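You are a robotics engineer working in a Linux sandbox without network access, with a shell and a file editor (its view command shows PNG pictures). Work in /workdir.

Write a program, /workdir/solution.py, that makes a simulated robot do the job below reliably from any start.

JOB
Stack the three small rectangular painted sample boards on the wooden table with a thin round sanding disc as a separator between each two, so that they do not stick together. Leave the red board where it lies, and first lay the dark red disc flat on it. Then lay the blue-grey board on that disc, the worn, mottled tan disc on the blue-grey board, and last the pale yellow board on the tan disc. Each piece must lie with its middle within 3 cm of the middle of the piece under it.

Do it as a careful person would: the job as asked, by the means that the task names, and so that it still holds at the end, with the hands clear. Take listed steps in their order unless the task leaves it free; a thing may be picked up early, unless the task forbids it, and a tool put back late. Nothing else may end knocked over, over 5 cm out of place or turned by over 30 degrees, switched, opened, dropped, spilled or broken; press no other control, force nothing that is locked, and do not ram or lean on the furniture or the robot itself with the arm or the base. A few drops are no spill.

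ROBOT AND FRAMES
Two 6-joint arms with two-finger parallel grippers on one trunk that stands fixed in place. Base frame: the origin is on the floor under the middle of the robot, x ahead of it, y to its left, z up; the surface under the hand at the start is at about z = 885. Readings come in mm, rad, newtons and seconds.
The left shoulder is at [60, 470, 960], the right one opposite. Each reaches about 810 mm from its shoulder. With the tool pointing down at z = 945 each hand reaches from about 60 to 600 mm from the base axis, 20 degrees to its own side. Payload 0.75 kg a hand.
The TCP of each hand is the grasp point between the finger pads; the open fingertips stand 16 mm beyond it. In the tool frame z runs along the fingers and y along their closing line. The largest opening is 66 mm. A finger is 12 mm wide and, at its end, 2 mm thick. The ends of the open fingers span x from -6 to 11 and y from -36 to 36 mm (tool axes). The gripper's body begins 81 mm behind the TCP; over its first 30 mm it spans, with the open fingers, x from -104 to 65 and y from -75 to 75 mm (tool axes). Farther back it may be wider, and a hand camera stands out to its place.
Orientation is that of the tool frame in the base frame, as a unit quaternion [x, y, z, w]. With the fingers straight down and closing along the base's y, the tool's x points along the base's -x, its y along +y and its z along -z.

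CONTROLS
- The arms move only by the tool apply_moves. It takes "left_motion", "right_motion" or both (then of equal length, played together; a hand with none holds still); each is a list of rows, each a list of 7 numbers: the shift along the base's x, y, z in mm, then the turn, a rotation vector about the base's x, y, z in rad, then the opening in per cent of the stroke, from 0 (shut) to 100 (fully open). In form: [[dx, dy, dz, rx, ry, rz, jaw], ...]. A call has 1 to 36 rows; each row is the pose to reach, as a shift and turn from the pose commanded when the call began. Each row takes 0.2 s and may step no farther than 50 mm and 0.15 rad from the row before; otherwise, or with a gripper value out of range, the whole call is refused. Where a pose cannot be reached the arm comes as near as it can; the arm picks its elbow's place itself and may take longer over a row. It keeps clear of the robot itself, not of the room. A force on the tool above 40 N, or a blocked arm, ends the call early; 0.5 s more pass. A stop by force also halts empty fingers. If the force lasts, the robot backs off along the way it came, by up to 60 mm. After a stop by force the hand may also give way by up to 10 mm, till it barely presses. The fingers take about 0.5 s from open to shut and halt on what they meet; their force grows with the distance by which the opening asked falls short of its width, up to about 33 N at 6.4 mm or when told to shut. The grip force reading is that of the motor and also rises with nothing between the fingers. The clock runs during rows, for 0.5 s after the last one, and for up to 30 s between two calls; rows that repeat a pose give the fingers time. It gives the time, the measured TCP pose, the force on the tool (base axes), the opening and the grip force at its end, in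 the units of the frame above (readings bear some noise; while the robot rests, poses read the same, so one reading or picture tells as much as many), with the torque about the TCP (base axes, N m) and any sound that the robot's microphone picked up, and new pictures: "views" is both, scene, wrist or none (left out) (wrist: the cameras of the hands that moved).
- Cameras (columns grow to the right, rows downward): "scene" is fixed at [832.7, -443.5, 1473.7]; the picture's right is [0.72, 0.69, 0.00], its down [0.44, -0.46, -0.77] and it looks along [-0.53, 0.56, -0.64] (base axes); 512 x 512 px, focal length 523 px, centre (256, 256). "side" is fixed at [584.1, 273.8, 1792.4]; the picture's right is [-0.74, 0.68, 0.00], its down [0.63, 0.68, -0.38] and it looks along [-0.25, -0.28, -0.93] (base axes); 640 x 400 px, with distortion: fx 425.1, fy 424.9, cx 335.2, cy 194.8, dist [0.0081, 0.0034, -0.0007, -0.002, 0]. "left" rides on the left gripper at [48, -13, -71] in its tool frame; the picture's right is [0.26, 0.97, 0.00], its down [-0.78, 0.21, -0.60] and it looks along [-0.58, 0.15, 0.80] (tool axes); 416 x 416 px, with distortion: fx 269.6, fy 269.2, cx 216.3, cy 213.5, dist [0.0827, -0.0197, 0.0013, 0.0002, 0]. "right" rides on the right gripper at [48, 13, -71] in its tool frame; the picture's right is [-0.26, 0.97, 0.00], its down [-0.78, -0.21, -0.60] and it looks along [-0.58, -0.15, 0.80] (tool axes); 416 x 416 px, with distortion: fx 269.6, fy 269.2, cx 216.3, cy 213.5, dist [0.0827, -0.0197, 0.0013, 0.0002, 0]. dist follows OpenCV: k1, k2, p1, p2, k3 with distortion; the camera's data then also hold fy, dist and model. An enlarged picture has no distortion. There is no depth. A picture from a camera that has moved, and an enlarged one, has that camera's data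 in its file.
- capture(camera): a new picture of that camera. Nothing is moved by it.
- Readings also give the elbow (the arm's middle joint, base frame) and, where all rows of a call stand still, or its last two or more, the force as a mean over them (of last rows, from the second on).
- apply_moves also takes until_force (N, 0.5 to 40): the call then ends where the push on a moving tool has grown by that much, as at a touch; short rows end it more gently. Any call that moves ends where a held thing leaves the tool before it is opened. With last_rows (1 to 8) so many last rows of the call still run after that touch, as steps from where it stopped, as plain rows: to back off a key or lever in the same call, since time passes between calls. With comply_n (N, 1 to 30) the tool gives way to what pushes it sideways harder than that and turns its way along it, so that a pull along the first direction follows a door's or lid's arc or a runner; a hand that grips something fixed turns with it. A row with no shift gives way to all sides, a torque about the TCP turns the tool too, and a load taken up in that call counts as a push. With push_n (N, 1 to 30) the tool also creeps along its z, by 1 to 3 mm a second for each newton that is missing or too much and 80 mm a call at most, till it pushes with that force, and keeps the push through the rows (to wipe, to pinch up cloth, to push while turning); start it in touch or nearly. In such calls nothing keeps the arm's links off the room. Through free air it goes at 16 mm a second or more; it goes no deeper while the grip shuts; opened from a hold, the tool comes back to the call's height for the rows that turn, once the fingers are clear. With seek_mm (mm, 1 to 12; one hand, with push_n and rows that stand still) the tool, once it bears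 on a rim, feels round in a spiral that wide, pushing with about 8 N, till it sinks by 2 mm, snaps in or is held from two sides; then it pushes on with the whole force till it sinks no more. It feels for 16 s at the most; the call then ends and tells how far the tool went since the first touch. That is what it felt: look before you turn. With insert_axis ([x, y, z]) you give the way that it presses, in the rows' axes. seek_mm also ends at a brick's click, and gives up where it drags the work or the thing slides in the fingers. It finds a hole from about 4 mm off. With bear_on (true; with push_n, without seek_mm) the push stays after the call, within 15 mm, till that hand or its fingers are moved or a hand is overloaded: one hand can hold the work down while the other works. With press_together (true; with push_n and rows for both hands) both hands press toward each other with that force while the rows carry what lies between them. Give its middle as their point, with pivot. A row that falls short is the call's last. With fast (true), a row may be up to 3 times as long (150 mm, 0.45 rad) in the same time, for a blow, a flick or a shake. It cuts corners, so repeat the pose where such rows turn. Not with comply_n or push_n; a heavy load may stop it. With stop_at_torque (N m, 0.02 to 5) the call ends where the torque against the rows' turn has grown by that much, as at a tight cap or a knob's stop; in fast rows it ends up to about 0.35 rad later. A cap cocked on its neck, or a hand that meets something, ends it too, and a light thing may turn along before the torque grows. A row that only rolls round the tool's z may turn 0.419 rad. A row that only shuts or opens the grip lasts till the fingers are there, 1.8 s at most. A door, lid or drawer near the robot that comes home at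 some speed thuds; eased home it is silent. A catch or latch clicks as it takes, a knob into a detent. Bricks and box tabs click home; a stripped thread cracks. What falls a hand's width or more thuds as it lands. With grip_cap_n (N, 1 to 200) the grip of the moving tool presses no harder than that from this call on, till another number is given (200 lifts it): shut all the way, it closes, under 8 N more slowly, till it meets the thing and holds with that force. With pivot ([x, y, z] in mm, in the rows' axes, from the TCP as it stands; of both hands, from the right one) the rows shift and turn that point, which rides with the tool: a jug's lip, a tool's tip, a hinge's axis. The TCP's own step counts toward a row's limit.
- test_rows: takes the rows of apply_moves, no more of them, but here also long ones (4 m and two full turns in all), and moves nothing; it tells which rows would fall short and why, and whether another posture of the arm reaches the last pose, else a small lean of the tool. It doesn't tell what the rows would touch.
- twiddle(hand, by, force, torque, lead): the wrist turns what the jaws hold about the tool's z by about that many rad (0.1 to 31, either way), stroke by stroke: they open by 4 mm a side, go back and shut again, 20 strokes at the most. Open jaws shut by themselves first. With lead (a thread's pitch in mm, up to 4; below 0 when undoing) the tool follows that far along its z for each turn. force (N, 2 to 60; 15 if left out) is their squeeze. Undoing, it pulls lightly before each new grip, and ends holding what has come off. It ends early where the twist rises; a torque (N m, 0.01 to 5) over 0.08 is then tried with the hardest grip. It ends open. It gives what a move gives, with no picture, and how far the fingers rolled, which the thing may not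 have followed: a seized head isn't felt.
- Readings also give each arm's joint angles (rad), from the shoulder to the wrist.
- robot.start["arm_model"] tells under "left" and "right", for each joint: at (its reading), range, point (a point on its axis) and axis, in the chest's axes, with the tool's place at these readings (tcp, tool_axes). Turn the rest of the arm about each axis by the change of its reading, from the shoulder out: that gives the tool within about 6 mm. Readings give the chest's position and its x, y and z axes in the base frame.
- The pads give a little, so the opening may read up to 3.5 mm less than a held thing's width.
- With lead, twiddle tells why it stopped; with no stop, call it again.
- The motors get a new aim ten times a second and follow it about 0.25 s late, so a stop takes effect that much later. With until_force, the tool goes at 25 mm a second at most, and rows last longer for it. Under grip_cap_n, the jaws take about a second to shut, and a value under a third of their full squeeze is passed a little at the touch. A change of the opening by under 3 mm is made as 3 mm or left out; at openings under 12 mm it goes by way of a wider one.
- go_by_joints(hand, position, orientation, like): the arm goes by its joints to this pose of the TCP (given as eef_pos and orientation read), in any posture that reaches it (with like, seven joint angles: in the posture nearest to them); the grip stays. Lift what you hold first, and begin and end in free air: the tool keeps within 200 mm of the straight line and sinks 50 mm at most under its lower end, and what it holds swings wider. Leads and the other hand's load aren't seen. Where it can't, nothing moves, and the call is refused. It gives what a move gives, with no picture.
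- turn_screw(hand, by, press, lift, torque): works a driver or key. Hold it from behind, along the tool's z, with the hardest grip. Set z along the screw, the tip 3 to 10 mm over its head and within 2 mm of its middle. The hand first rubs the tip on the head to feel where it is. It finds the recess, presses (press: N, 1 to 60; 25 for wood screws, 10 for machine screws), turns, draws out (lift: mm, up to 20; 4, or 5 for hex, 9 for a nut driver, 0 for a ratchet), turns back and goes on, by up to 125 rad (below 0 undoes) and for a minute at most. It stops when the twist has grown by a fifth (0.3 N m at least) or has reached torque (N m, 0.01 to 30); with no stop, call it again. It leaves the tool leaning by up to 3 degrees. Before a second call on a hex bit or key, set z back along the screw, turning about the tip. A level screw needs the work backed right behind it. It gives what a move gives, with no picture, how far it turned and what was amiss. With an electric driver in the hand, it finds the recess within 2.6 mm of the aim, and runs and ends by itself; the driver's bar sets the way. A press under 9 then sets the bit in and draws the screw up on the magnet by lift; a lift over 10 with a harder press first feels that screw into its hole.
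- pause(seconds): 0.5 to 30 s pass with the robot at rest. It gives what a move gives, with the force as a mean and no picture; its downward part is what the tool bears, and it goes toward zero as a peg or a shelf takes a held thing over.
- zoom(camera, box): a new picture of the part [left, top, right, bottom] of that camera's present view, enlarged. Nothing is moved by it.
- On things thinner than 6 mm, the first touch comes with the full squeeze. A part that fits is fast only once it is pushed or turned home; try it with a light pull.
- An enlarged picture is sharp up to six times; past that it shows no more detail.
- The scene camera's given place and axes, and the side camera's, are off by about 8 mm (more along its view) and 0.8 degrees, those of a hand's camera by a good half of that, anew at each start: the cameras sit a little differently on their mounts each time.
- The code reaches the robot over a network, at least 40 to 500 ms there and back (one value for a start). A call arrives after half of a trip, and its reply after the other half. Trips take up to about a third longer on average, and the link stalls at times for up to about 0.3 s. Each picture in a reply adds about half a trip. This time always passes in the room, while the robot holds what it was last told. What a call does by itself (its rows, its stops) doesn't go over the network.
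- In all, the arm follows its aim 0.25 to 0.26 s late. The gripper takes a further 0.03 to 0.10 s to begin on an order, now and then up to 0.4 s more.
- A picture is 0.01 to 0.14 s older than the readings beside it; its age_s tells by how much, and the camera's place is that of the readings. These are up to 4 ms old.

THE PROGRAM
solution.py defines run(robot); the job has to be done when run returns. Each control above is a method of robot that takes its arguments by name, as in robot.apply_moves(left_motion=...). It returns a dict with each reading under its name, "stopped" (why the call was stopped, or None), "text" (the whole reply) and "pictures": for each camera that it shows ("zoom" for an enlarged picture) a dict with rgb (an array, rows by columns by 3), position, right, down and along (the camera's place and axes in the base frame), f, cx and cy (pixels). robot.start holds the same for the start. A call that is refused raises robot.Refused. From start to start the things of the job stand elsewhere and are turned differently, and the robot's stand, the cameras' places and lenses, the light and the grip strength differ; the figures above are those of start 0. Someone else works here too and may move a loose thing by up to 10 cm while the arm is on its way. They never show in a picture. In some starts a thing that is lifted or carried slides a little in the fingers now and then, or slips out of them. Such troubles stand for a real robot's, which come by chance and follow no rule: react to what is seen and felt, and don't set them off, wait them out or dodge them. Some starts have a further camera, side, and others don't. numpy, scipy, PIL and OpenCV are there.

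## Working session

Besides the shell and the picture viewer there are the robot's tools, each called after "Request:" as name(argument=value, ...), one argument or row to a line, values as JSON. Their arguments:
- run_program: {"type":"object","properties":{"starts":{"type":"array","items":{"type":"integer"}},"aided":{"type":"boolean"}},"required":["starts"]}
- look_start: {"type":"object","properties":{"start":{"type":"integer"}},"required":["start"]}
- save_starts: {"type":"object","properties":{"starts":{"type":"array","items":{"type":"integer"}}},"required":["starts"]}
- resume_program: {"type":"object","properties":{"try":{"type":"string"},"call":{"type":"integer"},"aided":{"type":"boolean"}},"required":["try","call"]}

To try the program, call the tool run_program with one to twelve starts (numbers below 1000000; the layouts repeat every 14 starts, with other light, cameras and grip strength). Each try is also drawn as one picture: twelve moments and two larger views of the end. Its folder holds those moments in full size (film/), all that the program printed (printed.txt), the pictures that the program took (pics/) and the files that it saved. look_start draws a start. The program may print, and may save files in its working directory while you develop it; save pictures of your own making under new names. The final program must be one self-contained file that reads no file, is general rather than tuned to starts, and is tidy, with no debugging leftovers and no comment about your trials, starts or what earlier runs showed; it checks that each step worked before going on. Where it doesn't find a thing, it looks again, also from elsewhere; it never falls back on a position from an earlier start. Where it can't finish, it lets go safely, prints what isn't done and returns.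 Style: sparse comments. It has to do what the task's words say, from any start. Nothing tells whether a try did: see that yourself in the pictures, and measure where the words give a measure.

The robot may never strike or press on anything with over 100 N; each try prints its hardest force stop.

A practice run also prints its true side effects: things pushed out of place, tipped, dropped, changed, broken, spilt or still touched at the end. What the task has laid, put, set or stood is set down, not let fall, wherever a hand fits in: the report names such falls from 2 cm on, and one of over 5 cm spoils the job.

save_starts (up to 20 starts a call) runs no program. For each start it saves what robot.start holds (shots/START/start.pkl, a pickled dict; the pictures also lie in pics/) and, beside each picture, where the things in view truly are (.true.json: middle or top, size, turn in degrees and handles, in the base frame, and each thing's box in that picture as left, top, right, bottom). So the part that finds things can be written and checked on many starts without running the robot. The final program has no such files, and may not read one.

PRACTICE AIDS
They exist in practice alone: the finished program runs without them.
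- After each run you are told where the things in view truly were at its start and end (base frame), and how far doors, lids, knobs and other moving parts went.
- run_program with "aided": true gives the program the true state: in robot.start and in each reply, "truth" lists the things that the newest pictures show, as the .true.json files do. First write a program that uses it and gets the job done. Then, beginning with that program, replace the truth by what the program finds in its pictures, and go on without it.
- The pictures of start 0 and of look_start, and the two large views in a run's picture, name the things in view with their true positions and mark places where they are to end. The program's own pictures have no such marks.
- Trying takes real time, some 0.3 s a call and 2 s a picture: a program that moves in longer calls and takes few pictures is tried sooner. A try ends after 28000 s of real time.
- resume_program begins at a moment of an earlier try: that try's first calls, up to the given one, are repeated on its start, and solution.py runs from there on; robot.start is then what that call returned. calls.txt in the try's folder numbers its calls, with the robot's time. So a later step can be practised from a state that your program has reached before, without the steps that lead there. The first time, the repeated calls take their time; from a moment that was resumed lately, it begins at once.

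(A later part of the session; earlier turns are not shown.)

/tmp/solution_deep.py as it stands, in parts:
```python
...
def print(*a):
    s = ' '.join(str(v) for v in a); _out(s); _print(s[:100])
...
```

Request:
run_program(
  starts=[872115,901500,909509,917518,925527,933536,941545,949554,957563,965572,973581,981590],
)

```text
start 872115: the program ran to its end; ended at 286 s after 216 calls; force stops 0; side effects: none; picture: runs/074_start872115/film.png
truly, at the start (base frame, mm): new sanding disc middle [369.0, 310.0, 886.0], turned 15.0 degrees; brick sample board middle [420.0, 105.0, 888.0], turned -102.0 degrees; slate sample board middle [526.0, 343.0, 888.0], turned 90.0 degrees; used sanding disc middle [390.0, -20.0, 886.0], turned 90.0 degrees; straw sample board middle [530.0, -7.0, 888.0], turned 90.0 degrees
truly, at the end (base frame, mm): new sanding disc middle [420.0, 105.0, 892.0], turned 11.0 degrees; brick sample board middle [420.0, 105.0, 888.0], turned -102.0 degrees; slate sample board middle [421.0, 104.0, 896.0], turned 90.0 degrees; used sanding disc middle [422.0, 109.0, 900.0], turned 128.0 degrees; straw sample board middle [429.0, 116.0, 904.0], turned 125.0 degrees
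While at the blue-grey board: the blue-grey board does not overhang enough.
The dark red disc lies 1 mm from the middle of the red board.
The blue-grey board lies 2 mm from the middle of the dark red disc.
The tan disc lies 5 mm from the middle of the blue-grey board.
The pale yellow board lies 10 mm from the middle of the tan disc.

start 901500: the program ran to its end; ended at 268 s after 173 calls; force stops 0; side effects: none; picture: runs/074_start901500/film.png
truly, at the start (base frame, mm): new sanding disc middle [406.0, 240.0, 886.0], turned 97.0 degrees; brick sample board middle [429.0, 38.0, 888.0], turned -81.0 degrees; slate sample board middle [554.0, 212.0, 888.0], turned 90.0 degrees; used sanding disc middle [390.0, -120.0, 886.0], turned 90.0 degrees; straw sample board middle [574.0, -146.0, 888.0], turned 90.0 degrees
truly, at the end (base frame, mm): new sanding disc middle [430.0, 38.0, 892.0], turned 99.0 degrees; brick sample board middle [429.0, 38.0, 888.0], turned -81.0 degrees; slate sample board middle [430.0, 38.0, 896.0], turned 90.0 degrees; used sanding disc middle [425.0, 37.0, 900.0], turned 102.0 degrees; straw sample board middle [425.0, 38.0, 904.0], turned 101.0 degrees
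The dark red disc lies 0 mm from the middle of the red board.
The blue-grey board lies 1 mm from the middle of the dark red disc.
The tan disc lies 5 mm from the middle of the blue-grey board.
The pale yellow board lies 1 mm from the middle of the tan disc.

start 909509: the program ran to its end; ended at 265 s after 193 calls; force stops 0; side effects: none; picture: runs/074_start909509/film.png
truly, at the start (base frame, mm): new sanding disc middle [369.0, 310.0, 886.0], turned 15.0 degrees; brick sample board middle [420.0, 105.0, 888.0], turned -102.0 degrees; slate sample board middle [526.0, 343.0, 888.0], turned 90.0 degrees; used sanding disc middle [390.0, -20.0, 886.0], turned 90.0 degrees; straw sample board middle [530.0, -7.0, 888.0], turned 90.0 degrees
truly, at the end (base frame, mm): new sanding disc middle [422.0, 107.0, 892.0], turned 10.0 degrees; brick sample board middle [420.0, 105.0, 888.0], turned -102.0 degrees; slate sample board middle [422.0, 106.0, 896.0], turned 89.0 degrees; used sanding disc middle [421.0, 107.0, 900.0], turned 126.0 degrees; straw sample board middle [420.0, 107.0, 904.0], turned 125.0 degrees
The dark red disc lies 3 mm from the middle of the red board.
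The blue-grey board lies 1 mm from the middle of the dark red disc.
The tan disc lies 1 mm from the middle of the blue-grey board.
The pale yellow board lies 1 mm from the middle of the tan disc.

start 917518: the program ran to its end; ended at 278 s after 180 calls; force stops 0; side effects: none; picture: runs/074_start917518/film.png
truly, at the start (base frame, mm): new sanding disc middle [383.0, 225.0, 886.0], turned 127.0 degrees; brick sample board middle [448.0, 45.0, 888.0], turned 110.0 degrees; slate sample board middle [557.0, 254.0, 888.0], turned 90.0 degrees; used sanding disc middle [390.0, -120.0, 886.0], turned 90.0 degrees; straw sample board middle [554.0, -136.0, 888.0], turned 90.0 degrees
truly, at the end (base frame, mm): new sanding disc middle [440.0, 45.0, 892.0], turned 130.0 degrees; brick sample board middle [448.0, 45.0, 888.0], turned 110.0 degrees; slate sample board middle [454.0, 42.0, 896.0], turned 91.0 degrees; used sanding disc middle [445.0, 43.0, 900.0], turned 109.0 degrees; straw sample board middle [445.0, 42.0, 904.0], turned 101.0 degrees
The dark red disc lies 9 mm from the middle of the red board.
The blue-grey board lies 14 mm from the middle of the dark red disc.
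The tan disc lies 8 mm from the middle of the blue-grey board.
The pale yellow board lies 1 mm from the middle of the tan disc.

start 925527: the program ran to its end; ended at 246 s after 176 calls; force stops 0; side effects: none; picture: runs/074_start925527/film.png
truly, at the start (base frame, mm): new sanding disc middle [425.0, 206.0, 886.0], turned -76.0 degrees; brick sample board middle [489.0, 42.0, 888.0], turned 62.0 degrees; slate sample board middle [625.0, 167.0, 888.0], turned 90.0 degrees; used sanding disc middle [440.0, -120.0, 886.0], turned 90.0 degrees; straw sample board middle [599.0, -175.0, 888.0], turned 90.0 degrees
truly, at the end (base frame, mm): new sanding disc middle [490.0, 44.0, 892.0], turned -80.0 degrees; brick sample board middle [489.0, 42.0, 888.0], turned 62.0 degrees; slate sample board middle [489.0, 44.0, 896.0], turned 90.0 degrees; used sanding disc middle [495.0, 44.0, 900.0], turned 117.0 degrees; straw sample board middle [490.0, 44.0, 904.0], turned 114.0 degrees
The dark red disc lies 2 mm from the middle of the red board.
The blue-grey board lies 1 mm from the middle of the dark red disc.
The tan disc lies 6 mm from the middle of the blue-grey board.
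The pale yellow board lies 5 mm from the middle of the tan disc.

start 933536: the program ran to its end; ended at 314 s after 230 calls; force stops 0; side effects: none; picture: runs/074_start933536/film.png
truly, at the start (base frame, mm): new sanding disc middle [392.0, 242.0, 886.0], turned -133.0 degrees; brick sample board middle [426.0, 36.0, 888.0], turned 105.0 degrees; slate sample board middle [572.0, 242.0, 888.0], turned 90.0 degrees; used sanding disc middle [390.0, -120.0, 886.0], turned 90.0 degrees; straw sample board middle [528.0, -91.0, 888.0], turned 90.0 degrees
truly, at the end (base frame, mm): new sanding disc middle [431.0, 37.0, 892.0], turned -134.0 degrees; brick sample board middle [426.0, 36.0, 888.0], turned 105.0 degrees; slate sample board middle [431.0, 36.0, 896.0], turned 88.0 degrees; used sanding disc middle [427.0, 36.0, 900.0], turned 100.0 degrees; straw sample board middle [431.0, 37.0, 904.0], turned 98.0 degrees
While at the pale yellow board: the pale yellow board does not overhang enough.
The dark red disc lies 4 mm from the middle of the red board.
The blue-grey board lies 1 mm from the middle of the dark red disc.
The tan disc lies 4 mm from the middle of the blue-grey board.
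The pale yellow board lies 4 mm from the middle of the tan disc.

start 941545: the program ran to its end; ended at 333 s after 213 calls; force stops 0; side effects: none; picture: runs/074_start941545/film.png
truly, at the start (base frame, mm): new sanding disc middle [383.0, 120.0, 886.0], turned 96.0 degrees; brick sample board middle [428.0, -22.0, 888.0], turned 73.0 degrees; slate sample board middle [574.0, 112.0, 888.0], turned 90.0 degrees; used sanding disc middle [390.0, -220.0, 886.0], turned 90.0 degrees; straw sample board middle [517.0, -202.0, 888.0], turned 90.0 degrees
truly, at the end (base frame, mm): new sanding disc middle [431.0, -21.0, 892.0], turned 95.0 degrees; brick sample board middle [428.0, -22.0, 888.0], turned 72.0 degrees; slate sample board middle [440.0, -18.0, 896.0], turned 88.0 degrees; used sanding disc middle [436.0, -19.0, 900.0], turned 92.0 degrees; straw sample board middle [435.0, -22.0, 904.0], turned 89.0 degrees
The dark red disc lies 3 mm from the middle of the red board.
The blue-grey board lies 9 mm from the middle of the dark red disc.
The tan disc lies 3 mm from the middle of the blue-grey board.
The pale yellow board lies 3 mm from the middle of the tan disc.

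start 949554: the program ran to its end; ended at 298 s after 175 calls; force stops 0; side effects: none; picture: runs/074_start949554/film.png
truly, at the start (base frame, mm): new sanding disc middle [390.0, 220.0, 886.0], turned 90.0 degrees; brick sample board middle [413.0, 47.0, 888.0], turned 16.0 degrees; slate sample board middle [535.0, 195.0, 888.0], turned 90.0 degrees; used sanding disc middle [390.0, -120.0, 886.0], turned 90.0 degrees; straw sample board middle [562.0, -178.0, 888.0], turned 90.0 degrees
truly, at the end (base frame, mm): new sanding disc middle [411.0, 47.0, 892.0], turned 93.0 degrees; brick sample board middle [413.0, 47.0, 888.0], turned 16.0 degrees; slate sample board middle [413.0, 48.0, 896.0], turned 91.0 degrees; used sanding disc middle [412.0, 48.0, 900.0], turned 102.0 degrees; straw sample board middle [413.0, 50.0, 904.0], turned 102.0 degrees
The dark red disc lies 2 mm from the middle of the red board.
The blue-grey board lies 3 mm from the middle of the dark red disc.
The tan disc lies 0 mm from the middle of the blue-grey board.
The pale yellow board lies 2 mm from the middle of the tan disc.

start 957563: the program ran to its end; ended at 292 s after 173 calls; force stops 0; side effects: none; picture: runs/074_start957563/film.png
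truly, at the start (base frame, mm): new sanding disc middle [459.0, 181.0, 886.0], turned 176.0 degrees; brick sample board middle [488.0, 37.0, 888.0], turned 75.0 degrees; slate sample board middle [619.0, 180.0, 888.0], turned 90.0 degrees; used sanding disc middle [440.0, -120.0, 886.0], turned 90.0 degrees; straw sample board middle [568.0, -150.0, 888.0], turned 90.0 degrees
truly, at the end (base frame, mm): new sanding disc middle [486.0, 38.0, 892.0], turned 176.0 degrees; brick sample board middle [488.0, 37.0, 888.0], turned 75.0 degrees; slate sample board middle [488.0, 36.0, 896.0], turned 90.0 degrees; used sanding disc middle [487.0, 39.0, 900.0], turned 111.0 degrees; straw sample board middle [494.0, 44.0, 904.0], turned 112.0 degrees
The dark red disc lies 3 mm from the middle of the red board.
The blue-grey board lies 3 mm from the middle of the dark red disc.
The tan disc lies 3 mm from the middle of the blue-grey board.
The pale yellow board lies 9 mm from the middle of the tan disc.

start 965572: the program ran to its end; ended at 271 s after 187 calls; force stops 0; side effects: none; picture: runs/074_start965572/film.png
truly, at the start (base frame, mm): new sanding disc middle [445.0, 236.0, 886.0], turned -121.0 degrees; brick sample board middle [484.0, 69.0, 888.0], turned 103.0 degrees; slate sample board middle [603.0, 208.0, 888.0], turned 90.0 degrees; used sanding disc middle [440.0, -120.0, 886.0], turned 90.0 degrees; straw sample board middle [595.0, -184.0, 888.0], turned 90.0 degrees
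truly, at the end (base frame, mm): new sanding disc middle [483.0, 66.0, 892.0], turned -118.0 degrees; brick sample board middle [484.0, 69.0, 888.0], turned 103.0 degrees; slate sample board middle [495.0, 71.0, 896.0], turned 94.0 degrees; used sanding disc middle [487.0, 72.0, 900.0], turned 121.0 degrees; straw sample board middle [493.0, 75.0, 904.0], turned 126.0 degrees
The dark red disc lies 3 mm from the middle of the red board.
The blue-grey board lies 10 mm from the middle of the dark red disc.
The tan disc lies 7 mm from the middle of the blue-grey board.
The pale yellow board lies 7 mm from the middle of the tan disc.

start 973581: the program ran to its end; ended at 264 s after 176 calls; force stops 0; side effects: none; picture: runs/074_start973581/film.png
truly, at the start (base frame, mm): new sanding disc middle [382.0, 261.0, 886.0], turned -171.0 degrees; brick sample board middle [439.0, 50.0, 888.0], turned -75.0 degrees; slate sample board middle [562.0, 259.0, 888.0], turned 90.0 degrees; used sanding disc middle [390.0, -120.0, 886.0], turned 90.0 degrees; straw sample board middle [521.0, -71.0, 888.0], turned 90.0 degrees
truly, at the end (base frame, mm): new sanding disc middle [439.0, 51.0, 892.0], turned -172.0 degrees; brick sample board middle [439.0, 50.0, 888.0], turned -75.0 degrees; slate sample board middle [436.0, 49.0, 896.0], turned 92.0 degrees; used sanding disc middle [438.0, 48.0, 900.0], turned 104.0 degrees; straw sample board middle [439.0, 50.0, 904.0], turned 102.0 degrees
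The dark red disc lies 1 mm from the middle of the red board.
The blue-grey board lies 3 mm from the middle of the dark red disc.
The tan disc lies 2 mm from the middle of the blue-grey board.
The pale yellow board lies 2 mm from the middle of the tan disc.

start 981590: the program ran to its end; ended at 269 s after 191 calls; force stops 0; side effects: none; picture: runs/074_start981590/film.png
truly, at the start (base frame, mm): new sanding disc middle [412.0, 225.0, 886.0], turned 83.0 degrees; brick sample board middle [447.0, 43.0, 888.0], turned -10.0 degrees; slate sample board middle [574.0, 234.0, 888.0], turned 90.0 degrees; used sanding disc middle [390.0, -120.0, 886.0], turned 90.0 degrees; straw sample board middle [543.0, -92.0, 888.0], turned 90.0 degrees
truly, at the end (base frame, mm): new sanding disc middle [446.0, 42.0, 892.0], turned 83.0 degrees; brick sample board middle [447.0, 43.0, 888.0], turned -10.0 degrees; slate sample board middle [449.0, 40.0, 896.0], turned 92.0 degrees; used sanding disc middle [452.0, 41.0, 900.0], turned 107.0 degrees; straw sample board middle [465.0, 48.0, 904.0], turned 104.0 degrees
The dark red disc lies 2 mm from the middle of the red board.
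The blue-grey board lies 3 mm from the middle of the dark red disc.
The tan disc lies 4 mm from the middle of the blue-grey board.
The pale yellow board lies 15 mm from the middle of the tan disc.
```

Request:
run_program(
  starts=[101117,115231,129345,153459,177573,191687,215801,239915,254029,278143,292257,316371],
)

```text
start 101117: the program ran to its end; ended at 262 s after 174 calls; force stops 0; side effects: none; picture: runs/075_start101117/film.png
truly, at the start (base frame, mm): new sanding disc middle [446.0, 183.0, 886.0], turned -27.0 degrees; brick sample board middle [485.0, 34.0, 888.0], turned -104.0 degrees; slate sample board middle [630.0, 149.0, 888.0], turned 90.0 degrees; used sanding disc middle [440.0, -170.0, 886.0], turned 90.0 degrees; straw sample board middle [574.0, -194.0, 888.0], turned 90.0 degrees
truly, at the end (base frame, mm): new sanding disc middle [484.0, 34.0, 892.0], turned -28.0 degrees; brick sample board middle [485.0, 34.0, 888.0], turned -104.0 degrees; slate sample board middle [487.0, 34.0, 896.0], turned 91.0 degrees; used sanding disc middle [484.0, 34.0, 900.0], turned 102.0 degrees; straw sample board middle [486.0, 35.0, 904.0], turned 101.0 degrees
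The dark red disc lies 2 mm from the middle of the red board.
The blue-grey board lies 4 mm from the middle of the dark red disc.
The tan disc lies 3 mm from the middle of the blue-grey board.
The pale yellow board lies 2 mm from the middle of the tan disc.

start 115231: the program ran to its end; ended at 328 s after 192 calls; force stops 0; side effects: none; picture: runs/075_start115231/film.png
truly, at the start (base frame, mm): new sanding disc middle [390.0, 111.0, 886.0], turned 76.0 degrees; brick sample board middle [431.0, -59.0, 888.0], turned 40.0 degrees; slate sample board middle [553.0, 130.0, 888.0], turned 90.0 degrees; used sanding disc middle [390.0, -220.0, 886.0], turned 90.0 degrees; straw sample board middle [576.0, -250.0, 888.0], turned 90.0 degrees
truly, at the end (base frame, mm): new sanding disc middle [428.0, -59.0, 892.0], turned 56.0 degrees; brick sample board middle [431.0, -59.0, 888.0], turned 40.0 degrees; slate sample board middle [427.0, -64.0, 896.0], turned 78.0 degrees; used sanding disc middle [434.0, -63.0, 900.0], turned 93.0 degrees; straw sample board middle [438.0, -64.0, 904.0], turned 90.0 degrees
The dark red disc lies 3 mm from the middle of the red board.
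The blue-grey board lies 6 mm from the middle of the dark red disc.
The tan disc lies 8 mm from the middle of the blue-grey board.
The pale yellow board lies 3 mm from the middle of the tan disc.

start 129345: the program ran to its end; ended at 288 s after 190 calls; force stops 0; side effects: none; picture: runs/075_start129345/film.png
truly, at the start (base frame, mm): new sanding disc middle [369.0, 310.0, 886.0], turned 15.0 degrees; brick sample board middle [420.0, 105.0, 888.0], turned -102.0 degrees; slate sample board middle [526.0, 343.0, 888.0], turned 90.0 degrees; used sanding disc middle [390.0, -20.0, 886.0], turned 90.0 degrees; straw sample board middle [530.0, -7.0, 888.0], turned 90.0 degrees
truly, at the end (base frame, mm): new sanding disc middle [419.0, 106.0, 892.0], turned 10.0 degrees; brick sample board middle [420.0, 105.0, 888.0], turned -102.0 degrees; slate sample board middle [418.0, 107.0, 896.0], turned 90.0 degrees; used sanding disc middle [419.0, 105.0, 900.0], turned 125.0 degrees; straw sample board middle [421.0, 107.0, 904.0], turned 125.0 degrees
The dark red disc lies 2 mm from the middle of the red board.
The blue-grey board lies 1 mm from the middle of the dark red disc.
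The tan disc lies 2 mm from the middle of the blue-grey board.
The pale yellow board lies 2 mm from the middle of the tan disc.

start 153459: the program ran to its end; ended at 279 s after 179 calls; force stops 0; side effects: none; picture: runs/075_start153459/film.png
truly, at the start (base frame, mm): new sanding disc middle [459.0, 181.0, 886.0], turned 176.0 degrees; brick sample board middle [488.0, 37.0, 888.0], turned 75.0 degrees; slate sample board middle [619.0, 180.0, 888.0], turned 90.0 degrees; used sanding disc middle [440.0, -120.0, 886.0], turned 90.0 degrees; straw sample board middle [568.0, -150.0, 888.0], turned 90.0 degrees
truly, at the end (base frame, mm): new sanding disc middle [487.0, 35.0, 892.0], turned 175.0 degrees; brick sample board middle [488.0, 37.0, 888.0], turned 75.0 degrees; slate sample board middle [485.0, 37.0, 896.0], turned 91.0 degrees; used sanding disc middle [477.0, 38.0, 900.0], turned 108.0 degrees; straw sample board middle [485.0, 39.0, 904.0], turned 100.0 degrees
The dark red disc lies 3 mm from the middle of the red board.
The blue-grey board lies 3 mm from the middle of the dark red disc.
The tan disc lies 8 mm from the middle of the blue-grey board.
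The pale yellow board lies 7 mm from the middle of the tan disc.

start 177573: the program ran to its end; ended at 281 s after 209 calls; force stops 0; side effects: none; picture: runs/075_start177573/film.png
truly, at the start (base frame, mm): new sanding disc middle [390.0, 111.0, 886.0], turned 76.0 degrees; brick sample board middle [431.0, -59.0, 888.0], turned 40.0 degrees; slate sample board middle [553.0, 130.0, 888.0], turned 90.0 degrees; used sanding disc middle [390.0, -220.0, 886.0], turned 90.0 degrees; straw sample board middle [576.0, -250.0, 888.0], turned 90.0 degrees
truly, at the end (base frame, mm): new sanding disc middle [432.0, -57.0, 892.0], turned 61.0 degrees; brick sample board middle [431.0, -59.0, 888.0], turned 40.0 degrees; slate sample board middle [433.0, -64.0, 896.0], turned 75.0 degrees; used sanding disc middle [433.0, -64.0, 900.0], turned 90.0 degrees; straw sample board middle [436.0, -62.0, 904.0], turned 88.0 degrees
The dark red disc lies 2 mm from the middle of the red board.
The blue-grey board lies 7 mm from the middle of the dark red disc.
The tan disc lies 0 mm from the middle of the blue-grey board.
The pale yellow board lies 4 mm from the middle of the tan disc.

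start 191687: the program ran to its end; ended at 302 s after 212 calls; force stops 0; side effects: none; picture: runs/075_start191687/film.png
truly, at the start (base frame, mm): new sanding disc middle [369.0, 310.0, 886.0], turned 15.0 degrees; brick sample board middle [420.0, 105.0, 888.0], turned -102.0 degrees; slate sample board middle [526.0, 343.0, 888.0], turned 90.0 degrees; used sanding disc middle [390.0, -20.0, 886.0], turned 90.0 degrees; straw sample board middle [530.0, -7.0, 888.0], turned 90.0 degrees
truly, at the end (base frame, mm): new sanding disc middle [418.0, 104.0, 892.0], turned 9.0 degrees; brick sample board middle [420.0, 105.0, 888.0], turned -102.0 degrees; slate sample board middle [420.0, 107.0, 896.0], turned 89.0 degrees; used sanding disc middle [422.0, 109.0, 900.0], turned 125.0 degrees; straw sample board middle [421.0, 112.0, 904.0], turned 125.0 degrees
The dark red disc lies 2 mm from the middle of the red board.
The blue-grey board lies 3 mm from the middle of the dark red disc.
The tan disc lies 3 mm from the middle of the blue-grey board.
The pale yellow board lies 3 mm from the middle of the tan disc.

start 215801: the program ran to its end; ended at 292 s after 195 calls; force stops 0; side effects: none; picture: runs/075_start215801/film.png
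truly, at the start (base frame, mm): new sanding disc middle [459.0, 181.0, 886.0], turned 176.0 degrees; brick sample board middle [488.0, 37.0, 888.0], turned 75.0 degrees; slate sample board middle [619.0, 180.0, 888.0], turned 90.0 degrees; used sanding disc middle [440.0, -120.0, 886.0], turned 90.0 degrees; straw sample board middle [568.0, -150.0, 888.0], turned 90.0 degrees
truly, at the end (base frame, mm): new sanding disc middle [486.0, 37.0, 892.0], turned 174.0 degrees; brick sample board middle [488.0, 37.0, 888.0], turned 75.0 degrees; slate sample board middle [486.0, 37.0, 896.0], turned 90.0 degrees; used sanding disc middle [486.0, 42.0, 900.0], turned 113.0 degrees; straw sample board middle [491.0, 43.0, 904.0], turned 113.0 degrees
While at the blue-grey board: the blue-grey board does not overhang enough.
The dark red disc lies 2 mm from the middle of the red board.
The blue-grey board lies 1 mm from the middle of the dark red disc.
The tan disc lies 4 mm from the middle of the blue-grey board.
The pale yellow board lies 6 mm from the middle of the tan disc.

start 239915: the program ran to its end; ended at 330 s after 194 calls; force stops 0; side effects: none; picture: runs/075_start239915/film.png
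truly, at the start (base frame, mm): new sanding disc middle [390.0, 111.0, 886.0], turned 76.0 degrees; brick sample board middle [431.0, -59.0, 888.0], turned 40.0 degrees; slate sample board middle [553.0, 130.0, 888.0], turned 90.0 degrees; used sanding disc middle [390.0, -220.0, 886.0], turned 90.0 degrees; straw sample board middle [576.0, -250.0, 888.0], turned 90.0 degrees
truly, at the end (base frame, mm): new sanding disc middle [433.0, -58.0, 892.0], turned 53.0 degrees; brick sample board middle [431.0, -59.0, 888.0], turned 40.0 degrees; slate sample board middle [435.0, -57.0, 896.0], turned 78.0 degrees; used sanding disc middle [439.0, -59.0, 900.0], turned 93.0 degrees; straw sample board middle [438.0, -59.0, 904.0], turned 90.0 degrees
The dark red disc lies 3 mm from the middle of the red board.
The blue-grey board lies 1 mm from the middle of the dark red disc.
The tan disc lies 6 mm from the middle of the blue-grey board.
The pale yellow board lies 1 mm from the middle of the tan disc.

start 254029: the program ran to its end; ended at 286 s after 202 calls; force stops 0; side effects: none; picture: runs/075_start254029/film.png
truly, at the start (base frame, mm): new sanding disc middle [369.0, 310.0, 886.0], turned 15.0 degrees; brick sample board middle [420.0, 105.0, 888.0], turned -102.0 degrees; slate sample board middle [526.0, 343.0, 888.0], turned 90.0 degrees; used sanding disc middle [390.0, -20.0, 886.0], turned 90.0 degrees; straw sample board middle [530.0, -7.0, 888.0], turned 90.0 degrees
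truly, at the end (base frame, mm): new sanding disc middle [422.0, 104.0, 892.0], turned 9.0 degrees; brick sample board middle [420.0, 105.0, 888.0], turned -102.0 degrees; slate sample board middle [423.0, 108.0, 896.0], turned 89.0 degrees; used sanding disc middle [423.0, 108.0, 900.0], turned 127.0 degrees; straw sample board middle [424.0, 109.0, 904.0], turned 125.0 degrees
The dark red disc lies 2 mm from the middle of the red board.
The blue-grey board lies 5 mm from the middle of the dark red disc.
The tan disc lies 1 mm from the middle of the blue-grey board.
The pale yellow board lies 1 mm from the middle of the tan disc.

start 278143: the program ran to its end; ended at 284 s after 190 calls; force stops 0; side effects: none; picture: runs/075_start278143/film.png
truly, at the start (base frame, mm): new sanding disc middle [459.0, 181.0, 886.0], turned 176.0 degrees; brick sample board middle [488.0, 37.0, 888.0], turned 75.0 degrees; slate sample board middle [619.0, 180.0, 888.0], turned 90.0 degrees; used sanding disc middle [440.0, -120.0, 886.0], turned 90.0 degrees; straw sample board middle [568.0, -150.0, 888.0], turned 90.0 degrees
truly, at the end (base frame, mm): new sanding disc middle [489.0, 36.0, 892.0], turned 176.0 degrees; brick sample board middle [488.0, 37.0, 888.0], turned 75.0 degrees; slate sample board middle [487.0, 34.0, 896.0], turned 91.0 degrees; used sanding disc middle [486.0, 38.0, 900.0], turned 111.0 degrees; straw sample board middle [489.0, 39.0, 904.0], turned 101.0 degrees
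The dark red disc lies 1 mm from the middle of the red board.
The blue-grey board lies 3 mm from the middle of the dark red disc.
The tan disc lies 4 mm from the middle of the blue-grey board.
The pale yellow board lies 3 mm from the middle of the tan disc.

start 292257: the program ran to its end; ended at 314 s after 175 calls; force stops 0; side effects: none; picture: runs/075_start292257/film.png
truly, at the start (base frame, mm): new sanding disc middle [382.0, 261.0, 886.0], turned -171.0 degrees; brick sample board middle [439.0, 50.0, 888.0], turned -75.0 degrees; slate sample board middle [562.0, 259.0, 888.0], turned 90.0 degrees; used sanding disc middle [390.0, -120.0, 886.0], turned 90.0 degrees; straw sample board middle [521.0, -71.0, 888.0], turned 90.0 degrees
truly, at the end (base frame, mm): new sanding disc middle [436.0, 50.0, 892.0], turned -169.0 degrees; brick sample board middle [439.0, 50.0, 888.0], turned -75.0 degrees; slate sample board middle [441.0, 48.0, 896.0], turned 90.0 degrees; used sanding disc middle [444.0, 47.0, 900.0], turned 105.0 degrees; straw sample board middle [443.0, 47.0, 904.0], turned 102.0 degrees
The dark red disc lies 3 mm from the middle of the red board.
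The blue-grey board lies 6 mm from the middle of the dark red disc.
The tan disc lies 4 mm from the middle of the blue-grey board.
The pale yellow board lies 2 mm from the middle of the tan disc.

start 316371: the program ran to its end; ended at 317 s after 189 calls; force stops 0; side effects: none; picture: runs/075_start316371/film.png
truly, at the start (base frame, mm): new sanding disc middle [369.0, 310.0, 886.0], turned 15.0 degrees; brick sample board middle [420.0, 105.0, 888.0], turned -102.0 degrees; slate sample board middle [526.0, 343.0, 888.0], turned 90.0 degrees; used sanding disc middle [390.0, -20.0, 886.0], turned 90.0 degrees; straw sample board middle [530.0, -7.0, 888.0], turned 90.0 degrees
truly, at the end (base frame, mm): new sanding disc middle [424.0, 109.0, 892.0], turned 9.0 degrees; brick sample board middle [420.0, 105.0, 888.0], turned -102.0 degrees; slate sample board middle [424.0, 108.0, 896.0], turned 88.0 degrees; used sanding disc middle [422.0, 107.0, 900.0], turned 125.0 degrees; straw sample board middle [421.0, 107.0, 904.0], turned 124.0 degrees
The dark red disc lies 5 mm from the middle of the red board.
The blue-grey board lies 1 mm from the middle of the dark red disc.
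The tan disc lies 2 mm from the middle of the blue-grey board.
The pale yellow board lies 1 mm from the middle of the tan disc.
```

```bash
cd /workdir; cmp solution.py final_v8.py && python3 -c "
import random
random.seed(5)
for lay in ([0,1,2,3,4,6,8,10,12,1,6,10],[0,2,3,4,7,8,9,10,12,6,1,3]):
    print([random.randrange(23000,42000)*14+l for l in lay])"
```

```text
[439180, 486473, 565154, 335303, 535602, 436246, 345794, 393956, 373938, 492549, 537186, 435116]
[496664, 571440, 368777, 585288, 436387, 328014, 421423, 509246, 450224, 405530, 500655, 395209]
```

Request:
run_program(
  starts=[439180,486473,565154,335303,535602,436246,345794,393956,373938,492549,537186,435116],
)

```text
start 439180: the program ran to its end; ended at 297 s after 208 calls; force stops 0; side effects: none; picture: runs/076_start439180/film.png
truly, at the start (base frame, mm): new sanding disc middle [383.0, 225.0, 886.0], turned 127.0 degrees; brick sample board middle [448.0, 45.0, 888.0], turned 110.0 degrees; slate sample board middle [557.0, 254.0, 888.0], turned 90.0 degrees; used sanding disc middle [390.0, -120.0, 886.0], turned 90.0 degrees; straw sample board middle [554.0, -136.0, 888.0], turned 90.0 degrees
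truly, at the end (base frame, mm): new sanding disc middle [443.0, 43.0, 892.0], turned 128.0 degrees; brick sample board middle [448.0, 45.0, 888.0], turned 110.0 degrees; slate sample board middle [452.0, 43.0, 896.0], turned 92.0 degrees; used sanding disc middle [441.0, 43.0, 900.0], turned 102.0 degrees; straw sample board middle [447.0, 45.0, 904.0], turned 103.0 degrees
The dark red disc lies 5 mm from the middle of the red board.
The blue-grey board lies 9 mm from the middle of the dark red disc.
The tan disc lies 10 mm from the middle of the blue-grey board.
The pale yellow board lies 6 mm from the middle of the tan disc.

start 486473: the program ran to its end; ended at 431 s after 287 calls; force stops 0; side effects: none; picture: runs/076_start486473/film.png
truly, at the start (base frame, mm): new sanding disc middle [425.0, 206.0, 886.0], turned -76.0 degrees; brick sample board middle [489.0, 42.0, 888.0], turned 62.0 degrees; slate sample board middle [625.0, 167.0, 888.0], turned 90.0 degrees; used sanding disc middle [440.0, -120.0, 886.0], turned 90.0 degrees; straw sample board middle [599.0, -175.0, 888.0], turned 90.0 degrees
truly, at the end (base frame, mm): new sanding disc middle [503.0, 44.0, 892.0], turned -81.0 degrees; brick sample board middle [489.0, 42.0, 888.0], turned 62.0 degrees; slate sample board middle [503.0, 44.0, 896.0], turned 89.0 degrees; used sanding disc middle [504.0, 44.0, 900.0], turned 112.0 degrees; straw sample board middle [504.0, 47.0, 904.0], turned 115.0 degrees
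While at the dark red disc: the dark red disc did not follow the fingertips.
While at the blue-grey board: the blue-grey board does not overhang enough.
While at the blue-grey board: the blue-grey board does not overhang enough.
While at the tan disc: the tan disc did not follow the fingertips.
The dark red disc lies 14 mm from the middle of the red board.
The blue-grey board lies 0 mm from the middle of the dark red disc.
The tan disc lies 2 mm from the middle of the blue-grey board.
The pale yellow board lies 3 mm from the middle of the tan disc.

start 565154: the program ran to its end; ended at 277 s after 206 calls; force stops 0; side effects: none; picture: runs/076_start565154/film.png
truly, at the start (base frame, mm): new sanding disc middle [392.0, 242.0, 886.0], turned -133.0 degrees; brick sample board middle [426.0, 36.0, 888.0], turned 105.0 degrees; slate sample board middle [572.0, 242.0, 888.0], turned 90.0 degrees; used sanding disc middle [390.0, -120.0, 886.0], turned 90.0 degrees; straw sample board middle [528.0, -91.0, 888.0], turned 90.0 degrees
truly, at the end (base frame, mm): new sanding disc middle [426.0, 34.0, 892.0], turned -132.0 degrees; brick sample board middle [426.0, 36.0, 888.0], turned 105.0 degrees; slate sample board middle [432.0, 33.0, 896.0], turned 89.0 degrees; used sanding disc middle [426.0, 35.0, 900.0], turned 101.0 degrees; straw sample board middle [436.0, 36.0, 904.0], turned 101.0 degrees
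The dark red disc lies 3 mm from the middle of the red board.
The blue-grey board lies 6 mm from the middle of the dark red disc.
The tan disc lies 6 mm from the middle of the blue-grey board.
The pale yellow board lies 10 mm from the middle of the tan disc.

start 335303: the program ran to its end; ended at 331 s after 175 calls; force stops 0; side effects: none; picture: runs/076_start335303/film.png
truly, at the start (base frame, mm): new sanding disc middle [383.0, 120.0, 886.0], turned 96.0 degrees; brick sample board middle [428.0, -22.0, 888.0], turned 73.0 degrees; slate sample board middle [574.0, 112.0, 888.0], turned 90.0 degrees; used sanding disc middle [390.0, -220.0, 886.0], turned 90.0 degrees; straw sample board middle [517.0, -202.0, 888.0], turned 90.0 degrees
truly, at the end (base frame, mm): new sanding disc middle [431.0, -20.0, 892.0], turned 97.0 degrees; brick sample board middle [428.0, -22.0, 888.0], turned 73.0 degrees; slate sample board middle [429.0, -21.0, 896.0], turned 90.0 degrees; used sanding disc middle [431.0, -23.0, 900.0], turned 93.0 degrees; straw sample board middle [432.0, -24.0, 904.0], turned 90.0 degrees
The dark red disc lies 4 mm from the middle of the red board.
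The blue-grey board lies 2 mm from the middle of the dark red disc.
The tan disc lies 3 mm from the middle of the blue-grey board.
The pale yellow board lies 1 mm from the middle of the tan disc.

start 535602: the program ran to its end; ended at 323 s after 189 calls; force stops 0; side effects: none; picture: runs/076_start535602/film.png
truly, at the start (base frame, mm): new sanding disc middle [390.0, 220.0, 886.0], turned 90.0 degrees; brick sample board middle [413.0, 47.0, 888.0], turned 16.0 degrees; slate sample board middle [535.0, 195.0, 888.0], turned 90.0 degrees; used sanding disc middle [390.0, -120.0, 886.0], turned 90.0 degrees; straw sample board middle [562.0, -178.0, 888.0], turned 90.0 degrees
truly, at the end (base frame, mm): new sanding disc middle [416.0, 47.0, 892.0], turned 94.0 degrees; brick sample board middle [413.0, 47.0, 888.0], turned 16.0 degrees; slate sample board middle [418.0, 48.0, 896.0], turned 90.0 degrees; used sanding disc middle [417.0, 45.0, 900.0], turned 104.0 degrees; straw sample board middle [421.0, 45.0, 904.0], turned 103.0 degrees
The dark red disc lies 4 mm from the middle of the red board.
The blue-grey board lies 2 mm from the middle of the dark red disc.
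The tan disc lies 3 mm from the middle of the blue-grey board.
The pale yellow board lies 3 mm from the middle of the tan disc.

start 436246: the program ran to its end; ended at 313 s after 179 calls; force stops 0; side effects: none; picture: runs/076_start436246/film.png
truly, at the start (base frame, mm): new sanding disc middle [445.0, 236.0, 886.0], turned -121.0 degrees; brick sample board middle [484.0, 69.0, 888.0], turned 103.0 degrees; slate sample board middle [603.0, 208.0, 888.0], turned 90.0 degrees; used sanding disc middle [440.0, -120.0, 886.0], turned 90.0 degrees; straw sample board middle [595.0, -184.0, 888.0], turned 90.0 degrees
truly, at the end (base frame, mm): new sanding disc middle [481.0, 67.0, 892.0], turned -117.0 degrees; brick sample board middle [484.0, 69.0, 888.0], turned 103.0 degrees; slate sample board middle [493.0, 65.0, 896.0], turned 92.0 degrees; used sanding disc middle [482.0, 72.0, 900.0], turned 123.0 degrees; straw sample board middle [485.0, 74.0, 904.0], turned 124.0 degrees
The dark red disc lies 5 mm from the middle of the red board.
The blue-grey board lies 12 mm from the middle of the dark red disc.
The tan disc lies 13 mm from the middle of the blue-grey board.
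The pale yellow board lies 4 mm from the middle of the tan disc.

start 345794: the program ran to its end; ended at 304 s after 207 calls; force stops 0; side effects: none; picture: runs/076_start345794/film.png
truly, at the start (base frame, mm): new sanding disc middle [412.0, 225.0, 886.0], turned 83.0 degrees; brick sample board middle [447.0, 43.0, 888.0], turned -11.0 degrees; slate sample board middle [574.0, 234.0, 888.0], turned 90.0 degrees; used sanding disc middle [390.0, -120.0, 886.0], turned 90.0 degrees; straw sample board middle [543.0, -92.0, 888.0], turned 90.0 degrees
truly, at the end (base frame, mm): new sanding disc middle [450.0, 40.0, 892.0], turned 85.0 degrees; brick sample board middle [447.0, 43.0, 888.0], turned -10.0 degrees; slate sample board middle [452.0, 43.0, 896.0], turned 92.0 degrees; used sanding disc middle [459.0, 40.0, 900.0], turned 109.0 degrees; straw sample board middle [458.0, 43.0, 904.0], turned 101.0 degrees
The dark red disc lies 5 mm from the middle of the red board.
The blue-grey board lies 4 mm from the middle of the dark red disc.
The tan disc lies 7 mm from the middle of the blue-grey board.
The pale yellow board lies 2 mm from the middle of the tan disc.

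start 393956: the program ran to its end; ended at 245 s after 174 calls; force stops 0; side effects: none; picture: runs/076_start393956/film.png
truly, at the start (base frame, mm): new sanding disc middle [380.0, 327.0, 886.0], turned -104.0 degrees; brick sample board middle [415.0, 81.0, 888.0], turned -160.0 degrees; slate sample board middle [533.0, 290.0, 888.0], turned 90.0 degrees; used sanding disc middle [390.0, -70.0, 886.0], turned 90.0 degrees; straw sample board middle [540.0, -115.0, 888.0], turned 90.0 degrees
truly, at the end (base frame, mm): new sanding disc middle [413.0, 80.0, 892.0], turned -105.0 degrees; brick sample board middle [415.0, 81.0, 888.0], turned -160.0 degrees; slate sample board middle [419.0, 83.0, 896.0], turned 91.0 degrees; used sanding disc middle [421.0, 84.0, 900.0], turned 116.0 degrees; straw sample board middle [419.0, 85.0, 904.0], turned 111.0 degrees
The dark red disc lies 3 mm from the middle of the red board.
The blue-grey board lies 7 mm from the middle of the dark red disc.
The tan disc lies 3 mm from the middle of the blue-grey board.
The pale yellow board lies 2 mm from the middle of the tan disc.

start 373938: the program ran to its end; ended at 378 s after 203 calls; force stops 0; side effects: none; picture: runs/076_start373938/film.png
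truly, at the start (base frame, mm): new sanding disc middle [406.0, 240.0, 886.0], turned 97.0 degrees; brick sample board middle [429.0, 38.0, 888.0], turned -81.0 degrees; slate sample board middle [554.0, 212.0, 888.0], turned 90.0 degrees; used sanding disc middle [390.0, -120.0, 886.0], turned 90.0 degrees; straw sample board middle [574.0, -146.0, 888.0], turned 90.0 degrees
truly, at the end (base frame, mm): new sanding disc middle [430.0, 39.0, 892.0], turned 100.0 degrees; brick sample board middle [429.0, 38.0, 888.0], turned -81.0 degrees; slate sample board middle [429.0, 40.0, 896.0], turned 92.0 degrees; used sanding disc middle [428.0, 40.0, 900.0], turned 104.0 degrees; straw sample board middle [432.0, 42.0, 904.0], turned 102.0 degrees
The dark red disc lies 1 mm from the middle of the red board.
The blue-grey board lies 1 mm from the middle of the dark red disc.
The tan disc lies 1 mm from the middle of the blue-grey board.
The pale yellow board lies 5 mm from the middle of the tan disc.

start 492549: the program ran to its end; ended at 278 s after 192 calls; force stops 0; side effects: none; picture: runs/076_start492549/film.png
truly, at the start (base frame, mm): new sanding disc middle [425.0, 206.0, 886.0], turned -76.0 degrees; brick sample board middle [489.0, 42.0, 888.0], turned 62.0 degrees; slate sample board middle [625.0, 167.0, 888.0], turned 90.0 degrees; used sanding disc middle [440.0, -120.0, 886.0], turned 90.0 degrees; straw sample board middle [599.0, -175.0, 888.0], turned 90.0 degrees
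truly, at the end (base frame, mm): new sanding disc middle [493.0, 45.0, 892.0], turned -79.0 degrees; brick sample board middle [489.0, 42.0, 888.0], turned 62.0 degrees; slate sample board middle [494.0, 44.0, 896.0], turned 90.0 degrees; used sanding disc middle [495.0, 45.0, 900.0], turned 116.0 degrees; straw sample board middle [499.0, 45.0, 904.0], turned 114.0 degrees
The dark red disc lies 5 mm from the middle of the red board.
The blue-grey board lies 2 mm from the middle of the dark red disc.
The tan disc lies 0 mm from the middle of the blue-grey board.
The pale yellow board lies 5 mm from the middle of the tan disc.

start 537186: the program ran to its end; ended at 331 s after 229 calls; force stops 0; side effects: none; picture: runs/076_start537186/film.png
truly, at the start (base frame, mm): new sanding disc middle [445.0, 236.0, 886.0], turned -121.0 degrees; brick sample board middle [484.0, 69.0, 888.0], turned 103.0 degrees; slate sample board middle [603.0, 208.0, 888.0], turned 90.0 degrees; used sanding disc middle [440.0, -120.0, 886.0], turned 90.0 degrees; straw sample board middle [595.0, -184.0, 888.0], turned 90.0 degrees
truly, at the end (base frame, mm): new sanding disc middle [482.0, 68.0, 892.0], turned -116.0 degrees; brick sample board middle [484.0, 69.0, 888.0], turned 103.0 degrees; slate sample board middle [494.0, 67.0, 896.0], turned 91.0 degrees; used sanding disc middle [487.0, 73.0, 900.0], turned 125.0 degrees; straw sample board middle [488.0, 74.0, 904.0], turned 125.0 degrees
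While at the tan disc: the tan disc does not overhang enough.
The dark red disc lies 4 mm from the middle of the red board.
The blue-grey board lies 13 mm from the middle of the dark red disc.
The tan disc lies 9 mm from the middle of the blue-grey board.
The pale yellow board lies 2 mm from the middle of the tan disc.

start 435116: the program ran to its end; ended at 264 s after 175 calls; force stops 0; side effects: none; picture: runs/076_start435116/film.png
truly, at the start (base frame, mm): new sanding disc middle [380.0, 327.0, 886.0], turned -104.0 degrees; brick sample board middle [415.0, 81.0, 888.0], turned -160.0 degrees; slate sample board middle [533.0, 290.0, 888.0], turned 90.0 degrees; used sanding disc middle [390.0, -70.0, 886.0], turned 90.0 degrees; straw sample board middle [540.0, -115.0, 888.0], turned 90.0 degrees
truly, at the end (base frame, mm): new sanding disc middle [416.0, 80.0, 892.0], turned -100.0 degrees; brick sample board middle [415.0, 81.0, 888.0], turned -160.0 degrees; slate sample board middle [418.0, 82.0, 896.0], turned 90.0 degrees; used sanding disc middle [419.0, 81.0, 900.0], turned 117.0 degrees; straw sample board middle [419.0, 79.0, 904.0], turned 112.0 degrees
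The dark red disc lies 1 mm from the middle of the red board.
The blue-grey board lies 3 mm from the middle of the dark red disc.
The tan disc lies 2 mm from the middle of the blue-grey board.
The pale yellow board lies 2 mm from the middle of the tan disc.
```

View /workdir/runs/076_start486473/film.png

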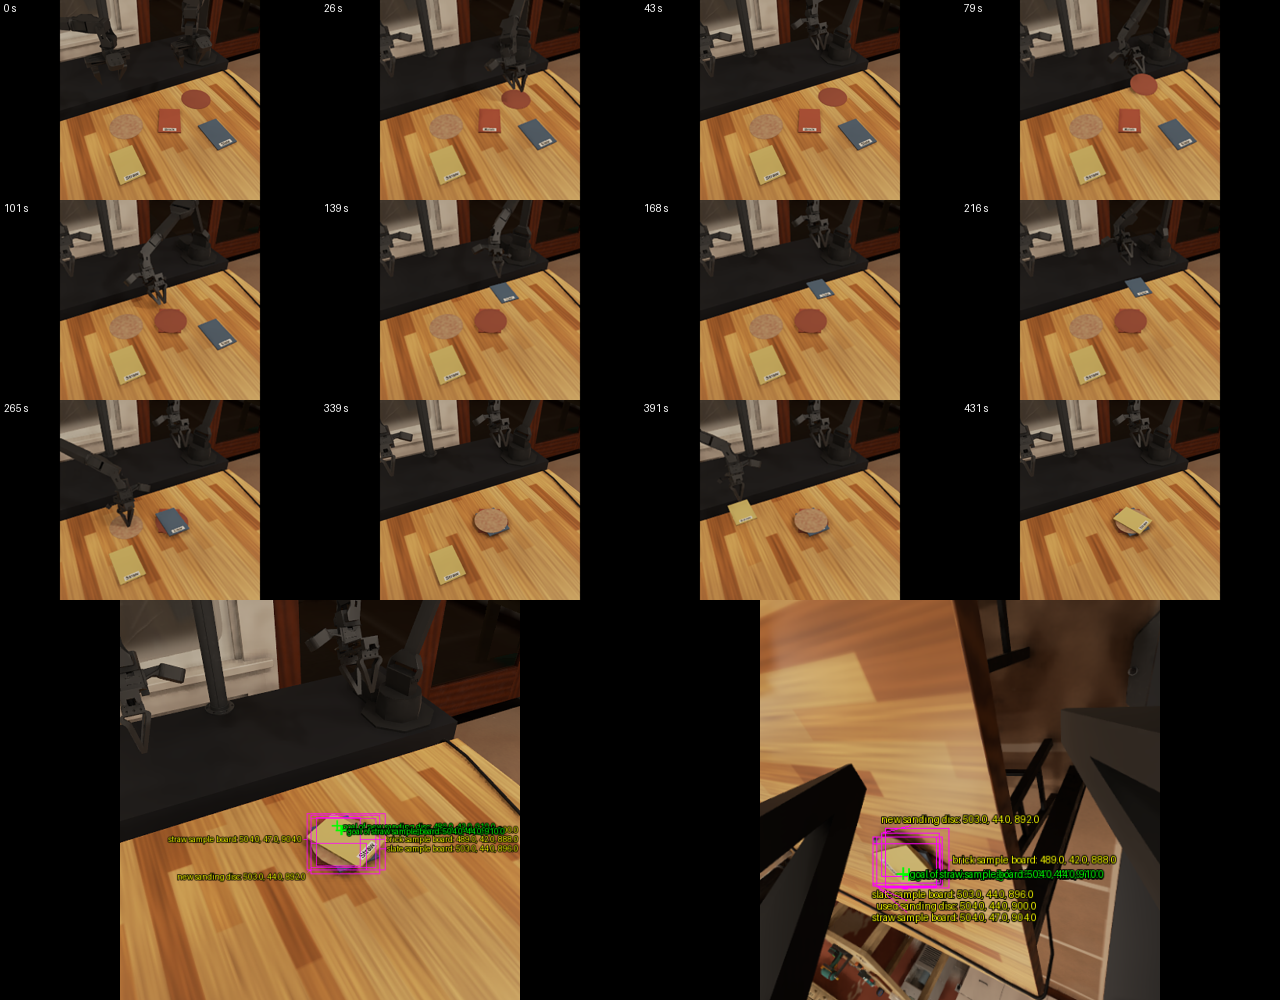

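```bash
cd /workdir && cmp solution.py final_v8.py && cmp solution.py runs/076_start435116/solution.py && echo same; grep -nE '^\s*#|^import|^from' solution.py; grep -nE 'open\(|truth|pickle|imwrite|\.save|sleep' solution.py; grep -l "While" runs/07[456]_*/printed.txt; ls -d runs/07[456]_* | sed 's/.*start//' | awk '{c[$1%14]++} END{print length(c), NR}'
```

```text
same
6:from collections import namedtuple
7:from contextlib import suppress
9:import cv2
10:import numpy as np
11:from scipy.spatial.transform import Rotation as Rot
16:# tone: log(R/G), log(B/G) and log brightness, less those of the wood
26:# p: middle of the top face; R: x along the length, z out of the face
232:    # Near a known place, what the dark hand hides counts neither for nor against the piece.
429:                # A stretched arm that moves fast reads its own friction as a collision.
475:            # Rows would stop a nearly straight arm on its own friction.
513:        # The arm is stiffer near its shoulder.
667:    # Seeing
710:            # A match at the border of the search may be only part of the piece.
727:        # The matt discs tell the light's colour where the wood shines.
825:            # The piece may have taken the one under it along.
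853:    # Sliding
976:        # However much the piece seems to lag, its middle must stay on the table.
1022:    # Picking and laying
runs/074_start872115/printed.txt
runs/074_start933536/printed.txt
runs/075_start215801/printed.txt
runs/076_start486473/printed.txt
runs/076_start537186/printed.txt
14 36
```

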